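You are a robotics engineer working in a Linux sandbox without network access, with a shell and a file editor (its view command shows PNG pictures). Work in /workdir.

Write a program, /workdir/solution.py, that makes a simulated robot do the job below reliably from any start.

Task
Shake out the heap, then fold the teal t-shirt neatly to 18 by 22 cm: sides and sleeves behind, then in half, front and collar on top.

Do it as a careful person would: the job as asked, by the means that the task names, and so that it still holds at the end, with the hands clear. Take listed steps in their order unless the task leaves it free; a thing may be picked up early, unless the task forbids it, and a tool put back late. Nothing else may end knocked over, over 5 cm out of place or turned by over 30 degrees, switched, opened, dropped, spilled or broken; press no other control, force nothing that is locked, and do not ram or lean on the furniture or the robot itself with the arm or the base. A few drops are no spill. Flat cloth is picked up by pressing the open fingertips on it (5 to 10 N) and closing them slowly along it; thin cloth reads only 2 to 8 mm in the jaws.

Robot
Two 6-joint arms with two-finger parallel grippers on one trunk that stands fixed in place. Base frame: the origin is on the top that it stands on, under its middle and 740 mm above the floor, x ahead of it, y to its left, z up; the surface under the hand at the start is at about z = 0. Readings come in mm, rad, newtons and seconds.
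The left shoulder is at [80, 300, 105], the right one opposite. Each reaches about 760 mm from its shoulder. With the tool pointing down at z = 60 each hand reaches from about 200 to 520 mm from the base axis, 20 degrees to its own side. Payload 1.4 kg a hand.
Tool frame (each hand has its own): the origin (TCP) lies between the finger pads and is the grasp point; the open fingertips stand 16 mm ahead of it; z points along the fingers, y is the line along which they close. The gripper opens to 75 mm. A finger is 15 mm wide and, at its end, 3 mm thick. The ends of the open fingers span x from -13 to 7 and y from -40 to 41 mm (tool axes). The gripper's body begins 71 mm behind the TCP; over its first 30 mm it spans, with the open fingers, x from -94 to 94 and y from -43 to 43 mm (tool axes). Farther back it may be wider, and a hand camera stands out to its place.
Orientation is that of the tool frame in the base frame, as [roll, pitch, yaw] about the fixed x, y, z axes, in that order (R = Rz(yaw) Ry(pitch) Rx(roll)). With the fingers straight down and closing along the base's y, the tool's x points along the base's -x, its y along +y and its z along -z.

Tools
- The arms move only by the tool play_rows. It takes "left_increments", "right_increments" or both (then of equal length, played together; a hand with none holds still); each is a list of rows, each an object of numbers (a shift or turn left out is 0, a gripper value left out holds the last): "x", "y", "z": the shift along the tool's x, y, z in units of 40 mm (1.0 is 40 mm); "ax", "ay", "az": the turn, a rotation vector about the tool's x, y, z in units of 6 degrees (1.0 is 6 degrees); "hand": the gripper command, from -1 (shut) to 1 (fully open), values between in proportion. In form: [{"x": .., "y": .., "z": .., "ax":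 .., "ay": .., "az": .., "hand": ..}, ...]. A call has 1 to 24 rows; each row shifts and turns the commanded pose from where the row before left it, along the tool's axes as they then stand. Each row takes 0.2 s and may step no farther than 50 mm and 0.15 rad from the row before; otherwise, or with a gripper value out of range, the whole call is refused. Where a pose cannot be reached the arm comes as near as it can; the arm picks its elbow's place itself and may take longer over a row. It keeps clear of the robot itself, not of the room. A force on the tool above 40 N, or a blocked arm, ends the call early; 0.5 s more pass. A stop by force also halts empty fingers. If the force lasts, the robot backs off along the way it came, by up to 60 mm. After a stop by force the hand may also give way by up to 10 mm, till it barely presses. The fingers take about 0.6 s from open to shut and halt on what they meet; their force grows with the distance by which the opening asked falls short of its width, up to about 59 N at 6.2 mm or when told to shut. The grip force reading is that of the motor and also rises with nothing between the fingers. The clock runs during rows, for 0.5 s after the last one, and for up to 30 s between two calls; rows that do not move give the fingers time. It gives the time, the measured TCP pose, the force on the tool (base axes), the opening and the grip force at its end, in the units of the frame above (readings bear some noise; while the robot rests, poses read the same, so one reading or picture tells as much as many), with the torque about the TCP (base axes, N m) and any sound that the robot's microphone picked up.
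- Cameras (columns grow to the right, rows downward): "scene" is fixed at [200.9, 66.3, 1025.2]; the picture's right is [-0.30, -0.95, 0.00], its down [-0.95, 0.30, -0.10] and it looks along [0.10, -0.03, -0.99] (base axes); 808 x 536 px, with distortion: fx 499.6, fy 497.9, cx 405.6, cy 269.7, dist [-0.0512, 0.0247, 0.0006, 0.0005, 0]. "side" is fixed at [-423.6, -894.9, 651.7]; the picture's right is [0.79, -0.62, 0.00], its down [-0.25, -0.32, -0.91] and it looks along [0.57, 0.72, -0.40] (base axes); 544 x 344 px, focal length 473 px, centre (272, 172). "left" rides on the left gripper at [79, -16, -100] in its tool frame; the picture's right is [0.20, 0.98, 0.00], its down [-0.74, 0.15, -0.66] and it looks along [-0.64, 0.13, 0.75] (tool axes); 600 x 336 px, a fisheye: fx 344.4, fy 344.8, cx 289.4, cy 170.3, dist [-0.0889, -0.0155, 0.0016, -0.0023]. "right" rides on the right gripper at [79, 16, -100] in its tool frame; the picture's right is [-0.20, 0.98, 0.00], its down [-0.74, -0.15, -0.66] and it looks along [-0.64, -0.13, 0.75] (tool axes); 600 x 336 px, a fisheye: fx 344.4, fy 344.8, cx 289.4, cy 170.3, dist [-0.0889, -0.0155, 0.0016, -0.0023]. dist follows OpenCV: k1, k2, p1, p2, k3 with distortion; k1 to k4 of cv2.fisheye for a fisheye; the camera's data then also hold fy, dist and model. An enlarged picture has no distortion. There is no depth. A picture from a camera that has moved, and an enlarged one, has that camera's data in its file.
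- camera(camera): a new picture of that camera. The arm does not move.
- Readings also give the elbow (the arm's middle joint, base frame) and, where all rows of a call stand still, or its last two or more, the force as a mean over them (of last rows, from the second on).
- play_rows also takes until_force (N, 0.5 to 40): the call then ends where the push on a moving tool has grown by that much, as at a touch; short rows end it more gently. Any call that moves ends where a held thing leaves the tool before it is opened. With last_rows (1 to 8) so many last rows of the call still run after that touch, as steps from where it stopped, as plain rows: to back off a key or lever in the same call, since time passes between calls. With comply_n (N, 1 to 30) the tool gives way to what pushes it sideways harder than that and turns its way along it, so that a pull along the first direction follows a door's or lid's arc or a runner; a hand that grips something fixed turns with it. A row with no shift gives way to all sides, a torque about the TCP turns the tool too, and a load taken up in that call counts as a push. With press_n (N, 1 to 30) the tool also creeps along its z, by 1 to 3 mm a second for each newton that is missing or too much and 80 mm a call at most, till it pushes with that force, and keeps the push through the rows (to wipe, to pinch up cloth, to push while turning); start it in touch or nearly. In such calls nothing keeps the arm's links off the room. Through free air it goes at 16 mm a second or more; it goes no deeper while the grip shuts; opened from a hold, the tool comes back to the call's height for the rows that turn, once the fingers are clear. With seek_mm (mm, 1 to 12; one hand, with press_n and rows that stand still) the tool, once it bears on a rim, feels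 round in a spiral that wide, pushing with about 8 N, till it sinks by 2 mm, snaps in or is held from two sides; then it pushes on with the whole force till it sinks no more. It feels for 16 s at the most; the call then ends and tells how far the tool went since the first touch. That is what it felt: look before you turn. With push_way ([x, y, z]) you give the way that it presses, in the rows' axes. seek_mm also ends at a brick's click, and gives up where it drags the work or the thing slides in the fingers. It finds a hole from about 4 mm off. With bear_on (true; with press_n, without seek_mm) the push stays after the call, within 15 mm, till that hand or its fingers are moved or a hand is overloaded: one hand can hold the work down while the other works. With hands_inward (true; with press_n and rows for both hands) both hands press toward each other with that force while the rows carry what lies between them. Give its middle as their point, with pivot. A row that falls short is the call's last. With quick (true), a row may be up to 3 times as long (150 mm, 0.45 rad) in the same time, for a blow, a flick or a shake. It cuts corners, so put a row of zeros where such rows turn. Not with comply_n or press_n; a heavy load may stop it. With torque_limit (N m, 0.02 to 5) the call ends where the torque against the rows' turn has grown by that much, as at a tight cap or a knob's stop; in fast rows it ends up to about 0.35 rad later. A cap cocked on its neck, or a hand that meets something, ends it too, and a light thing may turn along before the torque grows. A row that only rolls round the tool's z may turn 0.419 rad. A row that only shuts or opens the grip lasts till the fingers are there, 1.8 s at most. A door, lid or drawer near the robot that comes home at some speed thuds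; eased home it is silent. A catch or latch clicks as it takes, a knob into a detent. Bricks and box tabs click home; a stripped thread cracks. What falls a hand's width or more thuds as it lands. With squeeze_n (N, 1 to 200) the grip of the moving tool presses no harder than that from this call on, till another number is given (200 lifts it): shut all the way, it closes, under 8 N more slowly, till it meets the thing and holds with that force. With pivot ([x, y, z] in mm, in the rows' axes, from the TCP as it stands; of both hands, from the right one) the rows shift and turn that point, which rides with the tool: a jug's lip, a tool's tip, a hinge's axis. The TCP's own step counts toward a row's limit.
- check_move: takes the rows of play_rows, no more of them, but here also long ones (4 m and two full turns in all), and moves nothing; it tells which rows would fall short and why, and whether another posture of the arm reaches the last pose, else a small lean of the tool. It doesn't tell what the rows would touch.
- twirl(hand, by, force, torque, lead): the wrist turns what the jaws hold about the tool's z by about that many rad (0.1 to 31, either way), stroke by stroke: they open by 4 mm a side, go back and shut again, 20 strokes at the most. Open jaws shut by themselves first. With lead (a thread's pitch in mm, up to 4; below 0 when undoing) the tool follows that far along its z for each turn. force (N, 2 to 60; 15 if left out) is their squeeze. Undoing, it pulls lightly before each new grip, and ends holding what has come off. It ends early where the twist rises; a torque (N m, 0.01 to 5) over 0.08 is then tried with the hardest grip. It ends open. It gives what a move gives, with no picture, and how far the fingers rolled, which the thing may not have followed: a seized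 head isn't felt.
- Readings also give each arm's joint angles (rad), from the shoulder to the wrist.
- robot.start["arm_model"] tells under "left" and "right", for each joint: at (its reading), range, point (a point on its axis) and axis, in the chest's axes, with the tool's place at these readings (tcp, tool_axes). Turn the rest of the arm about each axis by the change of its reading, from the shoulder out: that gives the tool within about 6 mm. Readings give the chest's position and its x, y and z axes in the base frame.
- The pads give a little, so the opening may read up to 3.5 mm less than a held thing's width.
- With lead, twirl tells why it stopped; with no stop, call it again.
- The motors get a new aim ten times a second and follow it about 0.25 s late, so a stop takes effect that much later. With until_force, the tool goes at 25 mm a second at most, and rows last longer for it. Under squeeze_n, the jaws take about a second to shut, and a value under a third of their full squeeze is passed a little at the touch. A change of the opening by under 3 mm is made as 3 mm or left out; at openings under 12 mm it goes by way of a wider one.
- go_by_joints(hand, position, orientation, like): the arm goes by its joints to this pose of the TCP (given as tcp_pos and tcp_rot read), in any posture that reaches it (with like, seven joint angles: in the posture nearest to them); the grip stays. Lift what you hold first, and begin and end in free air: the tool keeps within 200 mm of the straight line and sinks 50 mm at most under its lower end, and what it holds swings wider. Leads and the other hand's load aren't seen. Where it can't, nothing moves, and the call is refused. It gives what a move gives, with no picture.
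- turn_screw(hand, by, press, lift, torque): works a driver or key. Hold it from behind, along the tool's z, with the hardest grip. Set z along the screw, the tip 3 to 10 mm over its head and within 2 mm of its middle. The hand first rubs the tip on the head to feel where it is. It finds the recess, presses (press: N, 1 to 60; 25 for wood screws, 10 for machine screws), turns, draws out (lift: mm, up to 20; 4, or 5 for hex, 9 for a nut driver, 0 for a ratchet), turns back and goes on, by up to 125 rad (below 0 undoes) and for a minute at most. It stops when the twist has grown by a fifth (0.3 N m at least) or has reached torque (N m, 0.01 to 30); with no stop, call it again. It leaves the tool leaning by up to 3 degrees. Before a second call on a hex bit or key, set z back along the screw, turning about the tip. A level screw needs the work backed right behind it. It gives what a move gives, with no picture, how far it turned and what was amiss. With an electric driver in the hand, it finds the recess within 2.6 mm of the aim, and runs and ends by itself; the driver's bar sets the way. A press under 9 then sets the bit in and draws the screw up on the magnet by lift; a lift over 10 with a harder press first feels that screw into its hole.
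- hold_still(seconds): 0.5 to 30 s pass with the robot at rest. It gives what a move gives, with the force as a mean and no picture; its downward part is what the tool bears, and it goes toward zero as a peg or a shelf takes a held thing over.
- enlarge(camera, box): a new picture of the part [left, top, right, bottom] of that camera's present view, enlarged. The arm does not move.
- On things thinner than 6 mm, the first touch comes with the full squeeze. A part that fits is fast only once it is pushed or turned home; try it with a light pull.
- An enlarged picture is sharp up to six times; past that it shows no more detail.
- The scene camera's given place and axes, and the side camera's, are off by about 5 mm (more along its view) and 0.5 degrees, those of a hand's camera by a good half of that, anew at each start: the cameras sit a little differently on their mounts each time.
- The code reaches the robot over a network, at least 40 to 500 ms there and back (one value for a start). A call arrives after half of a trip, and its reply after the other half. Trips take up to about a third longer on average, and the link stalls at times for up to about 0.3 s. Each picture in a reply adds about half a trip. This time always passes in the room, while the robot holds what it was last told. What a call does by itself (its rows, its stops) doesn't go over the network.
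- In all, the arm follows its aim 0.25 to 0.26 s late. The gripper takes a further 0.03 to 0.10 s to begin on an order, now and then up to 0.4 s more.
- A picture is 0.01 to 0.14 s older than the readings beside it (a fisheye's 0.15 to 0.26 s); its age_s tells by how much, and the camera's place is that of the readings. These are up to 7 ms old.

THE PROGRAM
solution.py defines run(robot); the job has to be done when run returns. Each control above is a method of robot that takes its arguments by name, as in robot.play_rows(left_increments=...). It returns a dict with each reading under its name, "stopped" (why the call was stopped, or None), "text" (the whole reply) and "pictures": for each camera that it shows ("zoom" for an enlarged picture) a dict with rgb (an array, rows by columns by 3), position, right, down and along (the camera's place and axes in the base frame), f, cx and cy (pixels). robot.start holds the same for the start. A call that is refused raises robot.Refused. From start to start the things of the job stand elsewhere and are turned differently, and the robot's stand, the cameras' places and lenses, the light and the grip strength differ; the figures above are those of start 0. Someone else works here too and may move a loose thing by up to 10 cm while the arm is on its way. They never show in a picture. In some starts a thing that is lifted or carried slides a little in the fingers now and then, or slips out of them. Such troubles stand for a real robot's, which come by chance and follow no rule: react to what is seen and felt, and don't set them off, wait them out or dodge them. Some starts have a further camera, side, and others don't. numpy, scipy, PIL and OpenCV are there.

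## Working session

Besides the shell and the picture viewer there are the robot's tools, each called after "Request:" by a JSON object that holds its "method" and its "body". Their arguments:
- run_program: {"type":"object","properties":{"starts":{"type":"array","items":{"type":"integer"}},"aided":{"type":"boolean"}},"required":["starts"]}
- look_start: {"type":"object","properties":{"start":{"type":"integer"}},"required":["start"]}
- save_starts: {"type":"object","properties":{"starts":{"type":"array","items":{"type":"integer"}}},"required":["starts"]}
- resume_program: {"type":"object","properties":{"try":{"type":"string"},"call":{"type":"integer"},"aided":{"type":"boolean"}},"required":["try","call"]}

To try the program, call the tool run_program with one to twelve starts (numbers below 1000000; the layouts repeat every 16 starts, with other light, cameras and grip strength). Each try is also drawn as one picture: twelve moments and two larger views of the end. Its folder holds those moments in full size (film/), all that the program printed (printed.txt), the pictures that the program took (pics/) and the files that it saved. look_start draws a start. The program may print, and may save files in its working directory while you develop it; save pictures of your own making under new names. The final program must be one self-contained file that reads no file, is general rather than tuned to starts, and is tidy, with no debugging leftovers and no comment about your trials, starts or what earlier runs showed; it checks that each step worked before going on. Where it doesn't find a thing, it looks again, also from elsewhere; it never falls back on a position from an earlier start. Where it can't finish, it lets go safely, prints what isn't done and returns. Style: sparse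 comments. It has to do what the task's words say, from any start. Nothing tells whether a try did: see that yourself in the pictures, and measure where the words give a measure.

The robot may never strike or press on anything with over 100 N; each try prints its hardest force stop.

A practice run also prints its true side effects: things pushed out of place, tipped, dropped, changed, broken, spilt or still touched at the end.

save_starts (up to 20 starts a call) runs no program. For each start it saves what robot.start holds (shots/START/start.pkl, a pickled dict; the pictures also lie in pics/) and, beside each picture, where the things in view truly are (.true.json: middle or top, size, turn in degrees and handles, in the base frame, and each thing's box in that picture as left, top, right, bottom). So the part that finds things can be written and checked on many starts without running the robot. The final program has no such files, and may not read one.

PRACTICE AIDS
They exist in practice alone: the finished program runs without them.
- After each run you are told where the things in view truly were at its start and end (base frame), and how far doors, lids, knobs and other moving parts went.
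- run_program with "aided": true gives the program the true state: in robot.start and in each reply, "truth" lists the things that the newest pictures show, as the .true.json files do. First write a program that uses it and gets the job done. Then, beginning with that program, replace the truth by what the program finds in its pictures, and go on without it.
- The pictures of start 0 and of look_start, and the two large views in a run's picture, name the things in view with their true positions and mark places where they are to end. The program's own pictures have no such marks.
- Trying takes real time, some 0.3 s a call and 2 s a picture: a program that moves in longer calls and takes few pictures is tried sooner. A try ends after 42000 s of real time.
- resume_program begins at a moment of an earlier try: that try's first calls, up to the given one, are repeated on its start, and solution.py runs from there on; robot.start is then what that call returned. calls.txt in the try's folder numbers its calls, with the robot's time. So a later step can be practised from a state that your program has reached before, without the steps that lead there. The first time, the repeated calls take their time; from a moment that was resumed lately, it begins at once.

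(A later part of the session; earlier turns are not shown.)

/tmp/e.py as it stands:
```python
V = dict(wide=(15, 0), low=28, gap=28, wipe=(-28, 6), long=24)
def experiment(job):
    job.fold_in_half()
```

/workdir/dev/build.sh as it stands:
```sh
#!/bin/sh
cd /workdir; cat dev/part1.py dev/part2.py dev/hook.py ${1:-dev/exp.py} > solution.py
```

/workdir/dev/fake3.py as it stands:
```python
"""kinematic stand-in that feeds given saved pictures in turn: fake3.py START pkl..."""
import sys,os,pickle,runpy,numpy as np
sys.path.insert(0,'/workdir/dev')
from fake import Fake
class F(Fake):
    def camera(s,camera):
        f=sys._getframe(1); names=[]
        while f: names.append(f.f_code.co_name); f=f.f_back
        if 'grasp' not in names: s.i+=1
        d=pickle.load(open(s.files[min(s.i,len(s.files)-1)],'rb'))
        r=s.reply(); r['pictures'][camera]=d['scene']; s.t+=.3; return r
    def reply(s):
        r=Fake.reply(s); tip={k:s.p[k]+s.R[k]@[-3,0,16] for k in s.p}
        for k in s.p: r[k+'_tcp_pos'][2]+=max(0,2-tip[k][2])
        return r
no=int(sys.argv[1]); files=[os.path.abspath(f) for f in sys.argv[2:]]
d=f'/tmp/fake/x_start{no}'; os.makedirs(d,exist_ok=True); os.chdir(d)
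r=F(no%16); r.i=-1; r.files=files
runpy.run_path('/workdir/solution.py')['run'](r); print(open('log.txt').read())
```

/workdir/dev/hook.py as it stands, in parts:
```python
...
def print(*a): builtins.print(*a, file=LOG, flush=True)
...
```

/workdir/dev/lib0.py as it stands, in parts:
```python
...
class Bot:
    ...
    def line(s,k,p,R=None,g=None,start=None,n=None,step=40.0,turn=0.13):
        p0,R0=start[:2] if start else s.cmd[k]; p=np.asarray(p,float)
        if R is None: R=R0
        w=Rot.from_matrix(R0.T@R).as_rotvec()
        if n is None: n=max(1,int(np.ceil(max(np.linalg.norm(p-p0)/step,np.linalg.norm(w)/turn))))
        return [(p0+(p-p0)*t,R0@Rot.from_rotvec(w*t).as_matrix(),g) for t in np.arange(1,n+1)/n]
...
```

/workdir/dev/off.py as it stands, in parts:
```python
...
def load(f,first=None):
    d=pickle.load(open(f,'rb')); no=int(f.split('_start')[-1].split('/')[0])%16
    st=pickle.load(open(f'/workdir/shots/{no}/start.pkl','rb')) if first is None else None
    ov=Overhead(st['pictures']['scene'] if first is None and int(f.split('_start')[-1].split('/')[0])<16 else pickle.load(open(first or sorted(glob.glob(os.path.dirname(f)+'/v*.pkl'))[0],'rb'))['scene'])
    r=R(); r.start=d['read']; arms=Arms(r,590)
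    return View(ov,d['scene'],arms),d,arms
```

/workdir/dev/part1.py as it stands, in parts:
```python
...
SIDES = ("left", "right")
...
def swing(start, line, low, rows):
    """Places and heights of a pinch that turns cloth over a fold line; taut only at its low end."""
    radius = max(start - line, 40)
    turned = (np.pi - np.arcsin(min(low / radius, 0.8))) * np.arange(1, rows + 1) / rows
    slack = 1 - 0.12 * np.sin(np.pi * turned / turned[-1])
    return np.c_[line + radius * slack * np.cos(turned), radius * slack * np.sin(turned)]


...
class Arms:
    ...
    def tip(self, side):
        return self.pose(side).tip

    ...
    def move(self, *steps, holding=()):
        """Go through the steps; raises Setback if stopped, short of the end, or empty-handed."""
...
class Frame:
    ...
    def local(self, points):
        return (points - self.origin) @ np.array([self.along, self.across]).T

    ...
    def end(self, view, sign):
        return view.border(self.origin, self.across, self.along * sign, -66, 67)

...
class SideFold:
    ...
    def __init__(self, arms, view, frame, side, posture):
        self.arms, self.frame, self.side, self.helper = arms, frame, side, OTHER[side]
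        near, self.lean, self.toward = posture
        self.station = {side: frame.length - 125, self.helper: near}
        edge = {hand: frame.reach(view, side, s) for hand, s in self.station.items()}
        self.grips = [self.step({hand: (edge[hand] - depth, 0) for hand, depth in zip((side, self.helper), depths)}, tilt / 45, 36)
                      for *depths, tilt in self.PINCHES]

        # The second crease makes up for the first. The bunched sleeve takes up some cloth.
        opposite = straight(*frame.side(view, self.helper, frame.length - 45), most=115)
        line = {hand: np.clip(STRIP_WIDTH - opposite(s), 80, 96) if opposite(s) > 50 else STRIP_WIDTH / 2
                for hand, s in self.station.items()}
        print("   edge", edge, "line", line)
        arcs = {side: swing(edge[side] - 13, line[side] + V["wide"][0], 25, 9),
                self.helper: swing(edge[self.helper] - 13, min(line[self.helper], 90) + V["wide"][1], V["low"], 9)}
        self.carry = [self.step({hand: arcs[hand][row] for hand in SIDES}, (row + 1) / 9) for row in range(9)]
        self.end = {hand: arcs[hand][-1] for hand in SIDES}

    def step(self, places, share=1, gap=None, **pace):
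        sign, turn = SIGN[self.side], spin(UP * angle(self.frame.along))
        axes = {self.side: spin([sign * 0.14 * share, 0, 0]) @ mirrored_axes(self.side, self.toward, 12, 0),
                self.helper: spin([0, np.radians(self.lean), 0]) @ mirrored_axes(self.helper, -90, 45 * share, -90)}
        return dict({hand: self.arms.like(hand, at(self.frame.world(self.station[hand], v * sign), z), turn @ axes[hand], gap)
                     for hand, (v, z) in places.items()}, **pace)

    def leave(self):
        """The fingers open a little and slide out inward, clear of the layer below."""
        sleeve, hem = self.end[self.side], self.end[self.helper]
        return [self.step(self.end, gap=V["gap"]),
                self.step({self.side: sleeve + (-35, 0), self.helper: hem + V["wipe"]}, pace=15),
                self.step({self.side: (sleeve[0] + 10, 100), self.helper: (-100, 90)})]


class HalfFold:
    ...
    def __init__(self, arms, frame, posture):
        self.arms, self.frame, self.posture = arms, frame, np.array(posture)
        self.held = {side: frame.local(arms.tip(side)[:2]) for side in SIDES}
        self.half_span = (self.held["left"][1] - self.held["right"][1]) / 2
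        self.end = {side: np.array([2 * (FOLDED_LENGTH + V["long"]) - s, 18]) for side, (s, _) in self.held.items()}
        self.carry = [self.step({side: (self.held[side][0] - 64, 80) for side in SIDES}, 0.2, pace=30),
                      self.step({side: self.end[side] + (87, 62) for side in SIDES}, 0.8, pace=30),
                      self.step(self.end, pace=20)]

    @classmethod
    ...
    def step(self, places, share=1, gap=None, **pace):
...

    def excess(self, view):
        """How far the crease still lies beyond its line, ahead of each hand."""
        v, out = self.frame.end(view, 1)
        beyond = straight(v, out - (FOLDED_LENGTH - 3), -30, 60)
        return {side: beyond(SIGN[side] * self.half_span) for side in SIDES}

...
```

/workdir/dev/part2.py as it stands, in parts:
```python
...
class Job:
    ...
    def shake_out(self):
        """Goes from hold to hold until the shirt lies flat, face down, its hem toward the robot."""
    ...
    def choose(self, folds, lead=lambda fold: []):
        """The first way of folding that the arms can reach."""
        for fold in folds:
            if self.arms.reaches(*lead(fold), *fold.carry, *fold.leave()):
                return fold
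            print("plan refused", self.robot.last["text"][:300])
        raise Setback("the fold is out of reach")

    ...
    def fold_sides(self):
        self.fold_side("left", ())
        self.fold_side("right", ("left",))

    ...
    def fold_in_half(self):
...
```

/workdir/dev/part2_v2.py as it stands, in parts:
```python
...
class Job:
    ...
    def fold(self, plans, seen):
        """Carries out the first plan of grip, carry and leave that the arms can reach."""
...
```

View /workdir/runs/025_start9/film.png

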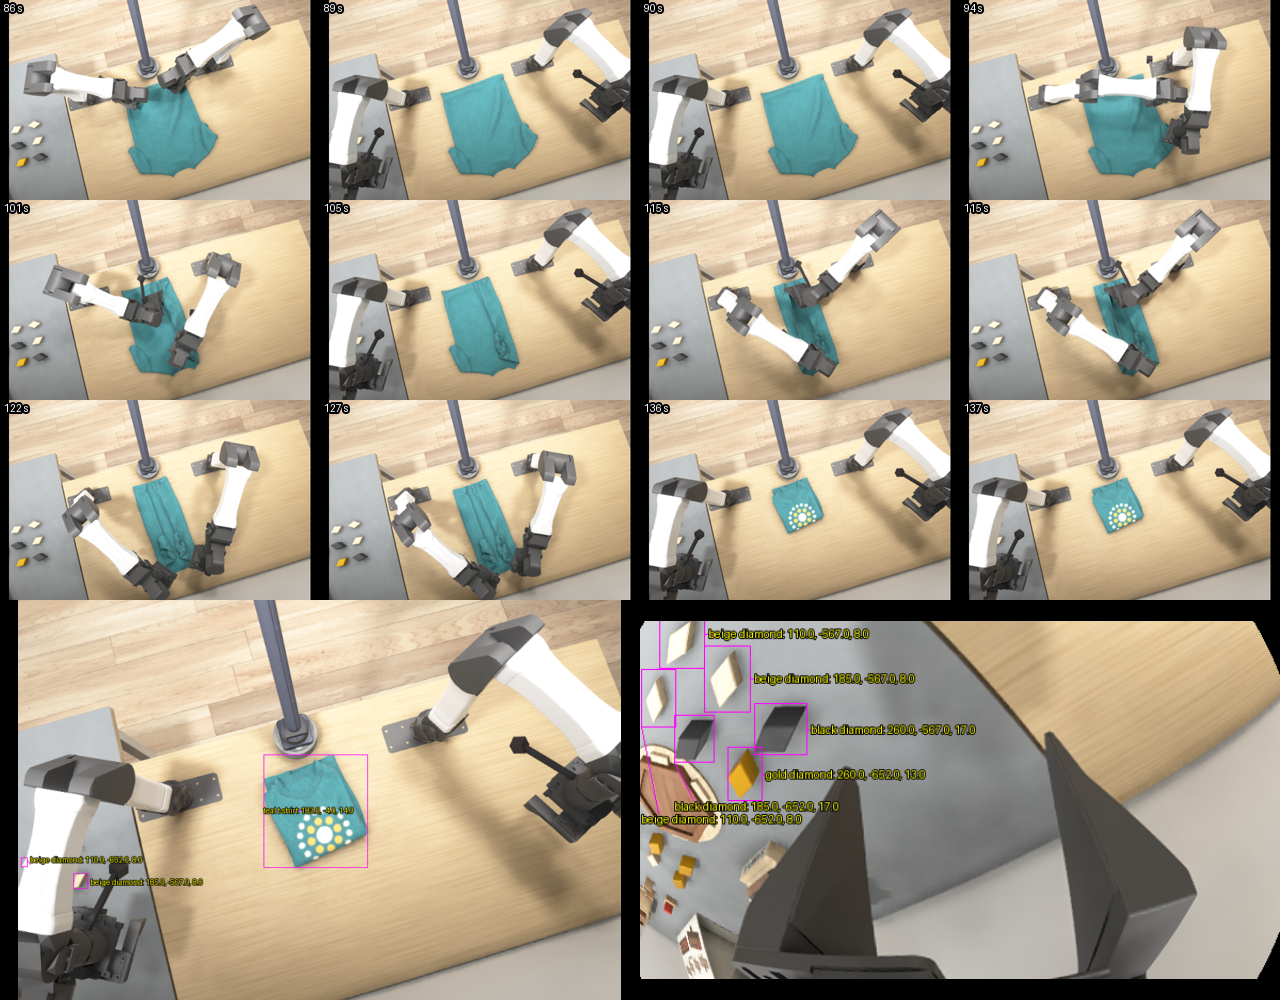

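```bash
cd /workdir && python3 - <<'E'
import pickle,glob
for f in ['runs/025_start9/v02_fold_side.pkl','runs/025_start9/v06_take_shoulders.pkl','runs/025_start9/v09_check_packet.pkl','runs/024_start9/v09_check_packet.pkl','runs/020_start4/v03_fold_in_half.pkl']:
    print(f, pickle.load(open(f,'rb'))['truth'])
E
cat shots/0/pics/*scene*.true.json | head -60
```

```text
runs/025_start9/v02_fold_side.pkl {'name': 'teal t-shirt', 'centre': [291.0, 10.0, 5.0], 'corners': [[66.0, 148.0, 15.0], [76.0, -153.0, 2.0], [447.0, -158.0, 11.0], [397.0, 213.0, 10.0]], 'top_z': 33.0, 'own_corners': [[76.0, -153.0, 2.0], [67.0, 148.0, 4.0], [376.0, 192.0, 4.0], [392.0, -127.0, 1.0]], 'lies_open': 0.89, 'neck': [485.0, 29.0, 2.0]}
runs/025_start9/v06_take_shoulders.pkl {'name': 'teal t-shirt', 'centre': [288.0, 9.0, 9.0], 'corners': [[58.0, 71.0, 13.0], [64.0, -92.0, 12.0], [477.0, -60.0, 7.0], [476.0, 105.0, 7.0]], 'top_z': 49.0, 'own_corners': [[67.0, -29.0, 19.0], [74.0, 11.0, 16.0], [389.0, 54.0, 21.0], [388.0, -37.0, 16.0]], 'lies_open': 0.51, 'neck': [484.0, 28.0, 2.0]}
runs/025_start9/v09_check_packet.pkl {'name': 'teal t-shirt', 'centre': [183.0, -4.0, 14.0], 'corners': [[62.0, 74.0, 8.0], [75.0, -98.0, 8.0], [287.0, -81.0, 11.0], [262.0, 90.0, 19.0]], 'top_z': 39.0, 'own_corners': [[73.0, -37.0, 18.0], [82.0, 6.0, 15.0], [199.0, 34.0, 18.0], [205.0, -61.0, 9.0]], 'lies_open': 0.27, 'neck': [82.0, -19.0, 16.0]}
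runs/024_start9/v09_check_packet.pkl {'name': 'teal t-shirt', 'centre': [232.0, -6.0, 15.0], 'corners': [[81.0, 49.0, 7.0], [115.0, -125.0, 12.0], [332.0, -83.0, 8.0], [306.0, 93.0, 12.0]], 'top_z': 49.0, 'own_corners': [[106.0, -63.0, 17.0], [96.0, -15.0, 14.0], [259.0, 50.0, 20.0], [287.0, -49.0, 17.0]], 'lies_open': 0.29, 'neck': [151.0, 14.0, 12.0]}
runs/020_start4/v03_fold_in_half.pkl {'name': 'teal t-shirt', 'centre': [170.0, 5.0, 15.0], 'corners': [[38.0, -61.0, 3.0], [245.0, -89.0, 31.0], [275.0, 82.0, 9.0], [58.0, 115.0, 2.0]], 'top_z': 41.0, 'own_corners': [[52.0, 59.0, 12.0], [49.0, 7.0, 15.0], [156.0, -47.0, 22.0], [208.0, 38.0, 17.0]], 'lies_open': 0.27, 'neck': [83.0, 13.0, 12.0]}
{"time_s": 0.0, "things": [{"name": "teal t-shirt", "centre": [184.0, -113.0, 32.0], "corners": [[72.0, -59.0, 2.0], [127.0, -189.0, 18.0], [283.0, -159.0, 29.0], [202.0, -4.0, 13.0]], "top_z": 97.0, "own_corners": [[152.0, -132.0, 2.0], [178.0, -78.0, 1.0], [181.0, -18.0, 1.0], [213.0, -169.0, 1.0]], "lies_open": 0.19, "neck": [205.0, -95.0, 61.0], "box": [436, 250, 535, 366]}, {"name": "black diamond", "centre": [210.0, -517.0, 17.0], "size": [58.0, 33.0, 34.0], "yaw": -106.0, "tilt": 0, "foot_top_z": [0.0, 34.0]}, {"name": "beige diamond", "centre": [135.0, -517.0, 8.0], "size": [58.0, 33.0, 16.0], "yaw": -68.0, "tilt": 0, "foot_top_z": [0.0, 16.0], "box": [670, 260, 691, 277]}, {"name": "gold diamond", "centre": [210.0, -602.0, 13.0], "size": [58.0, 33.0, 25.0], "yaw": -64.0, "tilt": 0, "foot_top_z": [0.0, 25.0], "box": [707, 212, 717, 230]}, {"name": "black diamond", "centre": [135.0, -602.0, 17.0], "size": [58.0, 33.0, 34.0], "yaw": -111.0, "tilt": 0, "foot_top_z": [0.0, 34.0], "box": [701, 247, 737, 265]}, {"name": "beige diamond", "centre": [60.0, -517.0, 8.0], "size": [58.0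, 33.0, 16.0], "yaw": -94.0, "tilt": 0, "foot_top_z": [0.0, 16.0], "box": [678, 295, 707, 311]}]}
```

```bash
cd /workdir && python3 - <<'E'
p=open('dev/part1.py').read()
p=p.replace('''        arcs = {side: swing(edge[side] - 13, line[side] + V["wide"][0], 25, 9),
                self.helper: swing(edge[self.helper] - 13, min(line[self.helper], 90) + V["wide"][1], V["low"], 9)}
        self.carry = [self.step({hand: arcs[hand][row] for hand in SIDES}, (row + 1) / 9) for row in range(9)]
        self.end = {hand: arcs[hand][-1] for hand in SIDES}
''','''        self.arcs = {side: swing(edge[side] - 13, line[side] + V["wide"][0], 25, 9),
                     self.helper: swing(edge[self.helper] - 13, min(line[self.helper], 90) + V["wide"][1], V["low"], 9)}
        self.end = {hand: arc[-1] for hand, arc in self.arcs.items()}
''')
p=p.replace('''    def leave(self):
        """The fingers open a little and slide''','''    def carry(self):
        return [self.step({hand: self.arcs[hand][row] for hand in SIDES}, (row + 1) / 9) for row in range(9)]

    def leave(self):
        """The fingers open a little and slide''')
p=p.replace('''        self.carry = [self.step({side: (self.held[side][0] - 64, 80) for side in SIDES}, 0.2, pace=30),
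                      self.step({side: self.end[side] + (87, 62) for side in SIDES}, 0.8, pace=30),
                      self.step(self.end, pace=20)]
''','')
p=p.replace('''    def excess(self, view):
        """How far the crease still lies beyond''','''    def carry(self):
        return [self.step({side: (self.held[side][0] - 64, 80) for side in SIDES}, 0.2, pace=30),
                self.step({side: self.end[side] + (87, 62) for side in SIDES}, 0.8, pace=30),
                self.step(self.end, pace=20)]

    def excess(self, view):
        """How far the crease still lies beyond''')
open('dev/part1.py','w').write(p)
q=open('dev/part2.py').read()
q=q.replace("*fold.carry,","*fold.carry(),")
q=q.replace('''                self.arms.move(*fold.carry(), holding=SIDES)
''','''                fold.station = {hand: frame.local(self.arms.aim[hand].tip[:2])[0] for hand in SIDES}
                self.arms.move(*fold.carry(), holding=SIDES)
''')
open('dev/part2.py','w').write(q)
E
cp dev/exp.py /tmp/e.py; sed -i 's/long=8/long=19/' /tmp/e.py
cat > dev/exp.py <<'E'
V = dict(wide=(21, -1), low=28, gap=28, wipe=(-28, 6), long=19)
def experiment(job):
    LIMIT[0] = 175
    job.shake_out()
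    LIMIT[0] = job.arms.state['clock'] + 80
    job.fold_sides()
    job.fold_in_half()
E
sh dev/build.sh /tmp/e.py;  R=runs/025_start9; python3 dev/fake3.py 9 $R/v0*.pkl 2>&1 | cut -c1-200 | tail -8; sh dev/build.sh; for s in 1 2; do R=runs/021_start$s; python3 dev/fake3.py $s $(ls $R/v*.pkl | head -9) 2>&1 | cut -c1-200 | grep -E '\?|FAKE|Error|Trace|v[0-9][0-9]_|setback|fit' | cut -c1-100| head -24; done
```

```text
hem [ 74.59 -11.42] [1.  0.1]
#32 [36.5|1] fold_in_half l [139  64  18] e[0 0 0] F[0 0 0] o4 f0 t15 | r [164 -72  18] e[0 0 0] F[0 0 0] o4 f0 t-15
#33    v08_fold_in_half area 24959 print 1682 open 0.19 top 97.0 [[204, -273, 2], [231, -219, 1], [235, -159, 1], [265, -311, 1], [258, -236, 61]]
excess {'left': np.float64(-26.46935520603884), 'right': np.float64(-15.880970088825457)}
#34 [40.1|1] fold_in_half l [290 410 165] e[0 0 0] F[0 0 0] o75.0 f0 t-0 | r [ 290 -410  165] e[0 0 0] F[0 0 0] o75.0 f0 t0
#35    v09_check_packet area 32806 print 1946 open 0.19 top 97.0 [[204, -273, 2], [231, -219, 1], [235, -159, 1], [265, -311, 1], [258, -236, 61]]
folded 192.92042541503906 215.69638061523438 0.9456833459556564 5826 69.1158447825099

#2    v01_take_hold area 28084 print 0 open 0.19 top 97.0 [[200, -353, 2], [222, -298, 1], [221, -23
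#9    v02_take_tail area 59101 print 0 open 0.19 top 97.0 [[200, -353, 2], [222, -298, 1], [221, -23
#17    v03_spread area 57564 print 0 open 0.19 top 97.0 [[200, -353, 2], [222, -298, 1], [221, -237,
fit 0.71167505 237.0000000000001
#19    v04_regrip area 57078 print 0 open 0.19 top 97.0 [[200, -353, 2], [222, -298, 1], [221, -237,
#29    v05_spread area 73490 print 0 open 0.19 top 97.0 [[200, -353, 2], [222, -298, 1], [221, -237,
fit 0.96721303 240.45085979519436
#31    v06_take_hold area 75850 print 0 open 0.19 top 97.0 [[200, -353, 2], [222, -298, 1], [221, -2
#39    v07_lay_by_hem area 107857 print 0 open 0.19 top 97.0 [[200, -353, 2], [222, -298, 1], [221, 
    ? arms apart (13, 'row', 2, 'balls', 5, 5)
#41    v08_lay_by_hem area 131883 print 0 open 0.19 top 97.0 [[200, -353, 2], [222, -298, 1], [221, 
flat? [81.35 -3.1 ] [1.   0.04] 428.41985880394617 153.66423847951387 4.007764300205764 182.01383262
#43    v09_fold_side area 131892 print 0 open 0.19 top 97.0 [[200, -353, 2], [222, -298, 1], [221, -
#51    v10_fold_side area 131892 print 0 open 0.19 top 97.0 [[200, -353, 2], [222, -298, 1], [221, -
#53    v11_fold_side area 131892 print 0 open 0.19 top 97.0 [[200, -353, 2], [222, -298, 1], [221, -
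Traceback (most recent call last):
#2    v01_take_hold area 26371 print 1 open 0.19 top 97.0 [[201, 117, 2], [168, 66, 1], [158, 7, 1],
#9    v02_take_tail area 44531 print 98 open 0.19 top 97.0 [[201, 117, 2], [168, 66, 1], [158, 7, 1]
#18    v03_spread area 56472 print 8 open 0.19 top 97.0 [[201, 117, 2], [168, 66, 1], [158, 7, 1], [
fit 0.8044103 242.45890941429354
#21    v04_regrip area 3121 print 19 open 0.19 top 97.0 [[201, 117, 2], [168, 66, 1], [158, 7, 1], [
#23    v05_regrip area 1824 print 0 open 0.19 top 97.0 [[201, 117, 2], [168, 66, 1], [158, 7, 1], [1
setback: the place to pinch is out of reach
#27    v06_take_tail area 42532 print 173 open 0.19 top 97.0 [[201, 117, 2], [168, 66, 1], [158, 7, 
#35    v07_spread area 57562 print 359 open 0.19 top 97.0 [[201, 117, 2], [168, 66, 1], [158, 7, 1],
fit 0.7632804 236.70822465539402
#38    v08_regrip area 3095 print 0 open 0.19 top 97.0 [[201, 117, 2], [168, 66, 1], [158, 7, 1], [1
#40    v09_regrip area 2748 print 0 open 0.19 top 97.0 [[201, 117, 2], [168, 66, 1], [158, 7, 1], [1
setback: the place to pinch is out of reach
#44    v10_take_tail area 2748 print 0 open 0.19 top 97.0 [[201, 117, 2], [168, 66, 1], [158, 7, 1],
#47    v11_take_hold area 2748 print 0 open 0.19 top 97.0 [[201, 117, 2], [168, 66, 1], [158, 7, 1],
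#49    v12_take_hold area 2748 print 0 open 0.19 top 97.0 [[201, 117, 2], [168, 66, 1], [158, 7, 1],
setback: the shirt is not to be seen
#51    v13_take_hold area 2748 print 0 open 0.19 top 97.0 [[201, 117, 2], [168, 66, 1], [158, 7, 1],
#53    v14_take_hold area 2748 print 0 open 0.19 top 97.0 [[201, 117, 2], [168, 66, 1], [158, 7, 1],
setback: the shirt is not to be seen
#55    v15_take_hold area 2748 print 0 open 0.19 top 97.0 [[201, 117, 2], [168, 66, 1], [158, 7, 1],
#57    v16_take_hold area 2748 print 0 open 0.19 top 97.0 [[201, 117, 2], [168, 66, 1], [158, 7, 1],
setback: the shirt is not to be seen
#59    v17_take_hold area 2748 print 0 open 0.19 top 97.0 [[201, 117, 2], [168, 66, 1], [158, 7, 1],
```

```bash
cd /workdir; cat dev/exp.py; cat dev/hook.py; wc -l dev/part1.py dev/part2.py solution.py
```

```text
V = dict(wide=(21, -1), low=28, gap=28, wipe=(-28, 6), long=19)
def experiment(job):
    LIMIT[0] = 175
    job.shake_out()
    LIMIT[0] = job.arms.state['clock'] + 80
    job.fold_sides()
    job.fold_in_half()


# ================================================================ development only
import os, pickle, time, sys, traceback, builtins
START = int(os.getcwd().split('_start')[-1].split('_')[0]); RUN = os.path.basename(os.getcwd()).split('_')[0]
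LOG = open('log.txt', 'w'); T0 = time.time(); COUNT = [0, 0]; LIMIT = [200]
np.set_printoptions(precision=2, suppress=True, linewidth=200)
def print(*a): builtins.print(*a, file=LOG, flush=True)
class Timeout(Exception): pass
class Spy:
    def __init__(s, robot): s.r = robot; s.Refused = robot.Refused; s.start = s.last = robot.start if 'scene' in (robot.start.get('pictures') or {}) else {**robot.start, **robot.camera(camera='scene')}
    def __getattr__(s, name):
        def call(**kw):
            s.last = getattr(s.r, name)(**kw); COUNT[1] += 1; return s.last
        return call
_move = Arms.move
def move(self, *steps, **kw):
    if self.state['clock'] > LIMIT[0]: raise Timeout()
    try: _move(self, *steps, **kw)
    finally:
        r = self.state
        odd = [l for l in r['text'].split('\n') if not l.startswith(('left_', 'right_', 'chest', 'clock', 'stops so')) and 'joints allow' not in l]
        if odd: print('   !', odd)
        print(f"#{COUNT[1]} [{r['clock']:.1f}|{time.time()-T0:.0f}] {sys._getframe(1).f_code.co_name}", ' | '.join(
            f"{k[0]} {np.round(self.tip(k)).astype(int)} e{np.round(-self.lag(k)).astype(int)} F{np.round(r[k+'_force']).astype(int)} o{r[k+'_opening']} f{r[k+'_finger_force']:.0f} t{np.degrees(np.arcsin(self.pose(k).axes[2,1])):.0f}" for k in SIDES if any(k in s for s in steps)))
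Arms.move = move
_look = Job.look
def px(p): return tuple(int(v) for v in (np.asarray(p)[:2] - CORNER)[::-1])
def save(view): cv2.imwrite(view.name + '.jpg', view.im[::-1, ::-1, ::-1][60:, 160:880])
def look(self):
    view = _look(self); r = self.robot.last; p = r['pictures']['scene']; call = COUNT[1]
    f = sys._getframe(1); tag = f.f_code.co_name
    if tag == 'grasp': return view
    if tag == 'survey': tag = f.f_back.f_code.co_name
    if tag == 'inspect': tag = f.f_back.f_back.f_code.co_name
    truth = ([t for t in r.get('truth') or [] if 'shirt' in t['name']] or [None])[0]
    rec = {'scene': p, 'truth': truth, 'read': {k: v for k, v in self.arms.state.items() if k != 'pictures'}}
    view.im = view.top.copy()
    if len(view.points) and ZOOM:
        uv = View.sample(self.overhead.lookup.transpose(2, 0, 1)[0], view.outline), View.sample(self.overhead.lookup.transpose(2, 0, 1)[1], view.outline)
        box = [max(uv[0].min() - 8, 0), max(uv[1].min() - 8, 0), min(uv[0].max() + 8, 807), min(uv[1].max() + 8, 535)]
        if tag.startswith(('fold', 'lay', 'take_sh', 'check')) and f.f_code.co_name == 'survey':
            rec['zoom'] = self.robot.enlarge(camera='scene', box=[int(v) for v in box])['pictures']['zoom']
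    COUNT[0] += 1; view.name = f'v{COUNT[0]:02d}_{tag}'
    pickle.dump(rec, open(view.name + '.pkl', 'wb'))
    if 'zoom' in rec: cv2.imwrite('z' + view.name[1:] + '.jpg', rec['zoom']['rgb'][..., ::-1])
    print(f'#{call}   ', view.name, 'area', len(view.points), 'print', view.print_area, *(('open', truth['lies_open'], 'top', truth['top_z'], np.array(truth['own_corners'] + [truth['neck']]).astype(int).tolist()) if truth else ()))
    if truth:
        for q in truth['own_corners'] + [truth['neck']]: cv2.circle(view.im, px(q), 4, (255, 0, 0), 1)
    self.shown = view; save(view)
    return view
Job.look = look
_grasp = Job.grasp
def grasp(self, poses, *a):
    for k, (tip, axes, gap) in poses[0].items():
        d = axes[:2, 1]; xy = tip[:2]
        cv2.line(self.shown.im, px(xy + gap / 2 * d), px(xy - gap / 2 * d), (255, 255, 0), 2)
        print('    pinch', k, xy, 'closing %.0f' % np.degrees(angle(d)), 'fingers', axes[:, 2])
    save(self.shown)
    return _grasp(self, poses, *a)
Job.grasp = grasp
_path = Arms.path
def path(self, steps):
    out = _path(self, steps); least = (999,)
    for i in range(len(next(iter(out.values())))):
        now = {k: out[k][i] if k in out else self.aim[k] for k in SIDES}
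        a, b = (posture(k, *now[k][:2])[1] for k in SIDES)
        d = np.linalg.norm(a[:, None] - b, axis=2) - RADII[:, None] - RADII
        least = min(least, (round(d.min()), 'row', i, 'balls', *map(int, np.unravel_index(d.argmin(), d.shape))))
        for k in out:
            m = room(k, *now[k][:2], self.wall)
            if m < 0.0: print('    ? room', k, i, now[k].tip, round(m, 2))
    if least[0] < 15: print('    ? arms apart', least)
    return out
Arms.path = path
ZOOM = True
full_run = run
def run(robot):
    print('began', time.strftime('%H:%M:%S'), os.getcwd(), V)
    try: experiment(Job(Spy(robot)))
    except Exception: print(traceback.format_exc())
   616 dev/part1.py
   407 dev/part2.py
  1111 solution.py
  2134 total
```

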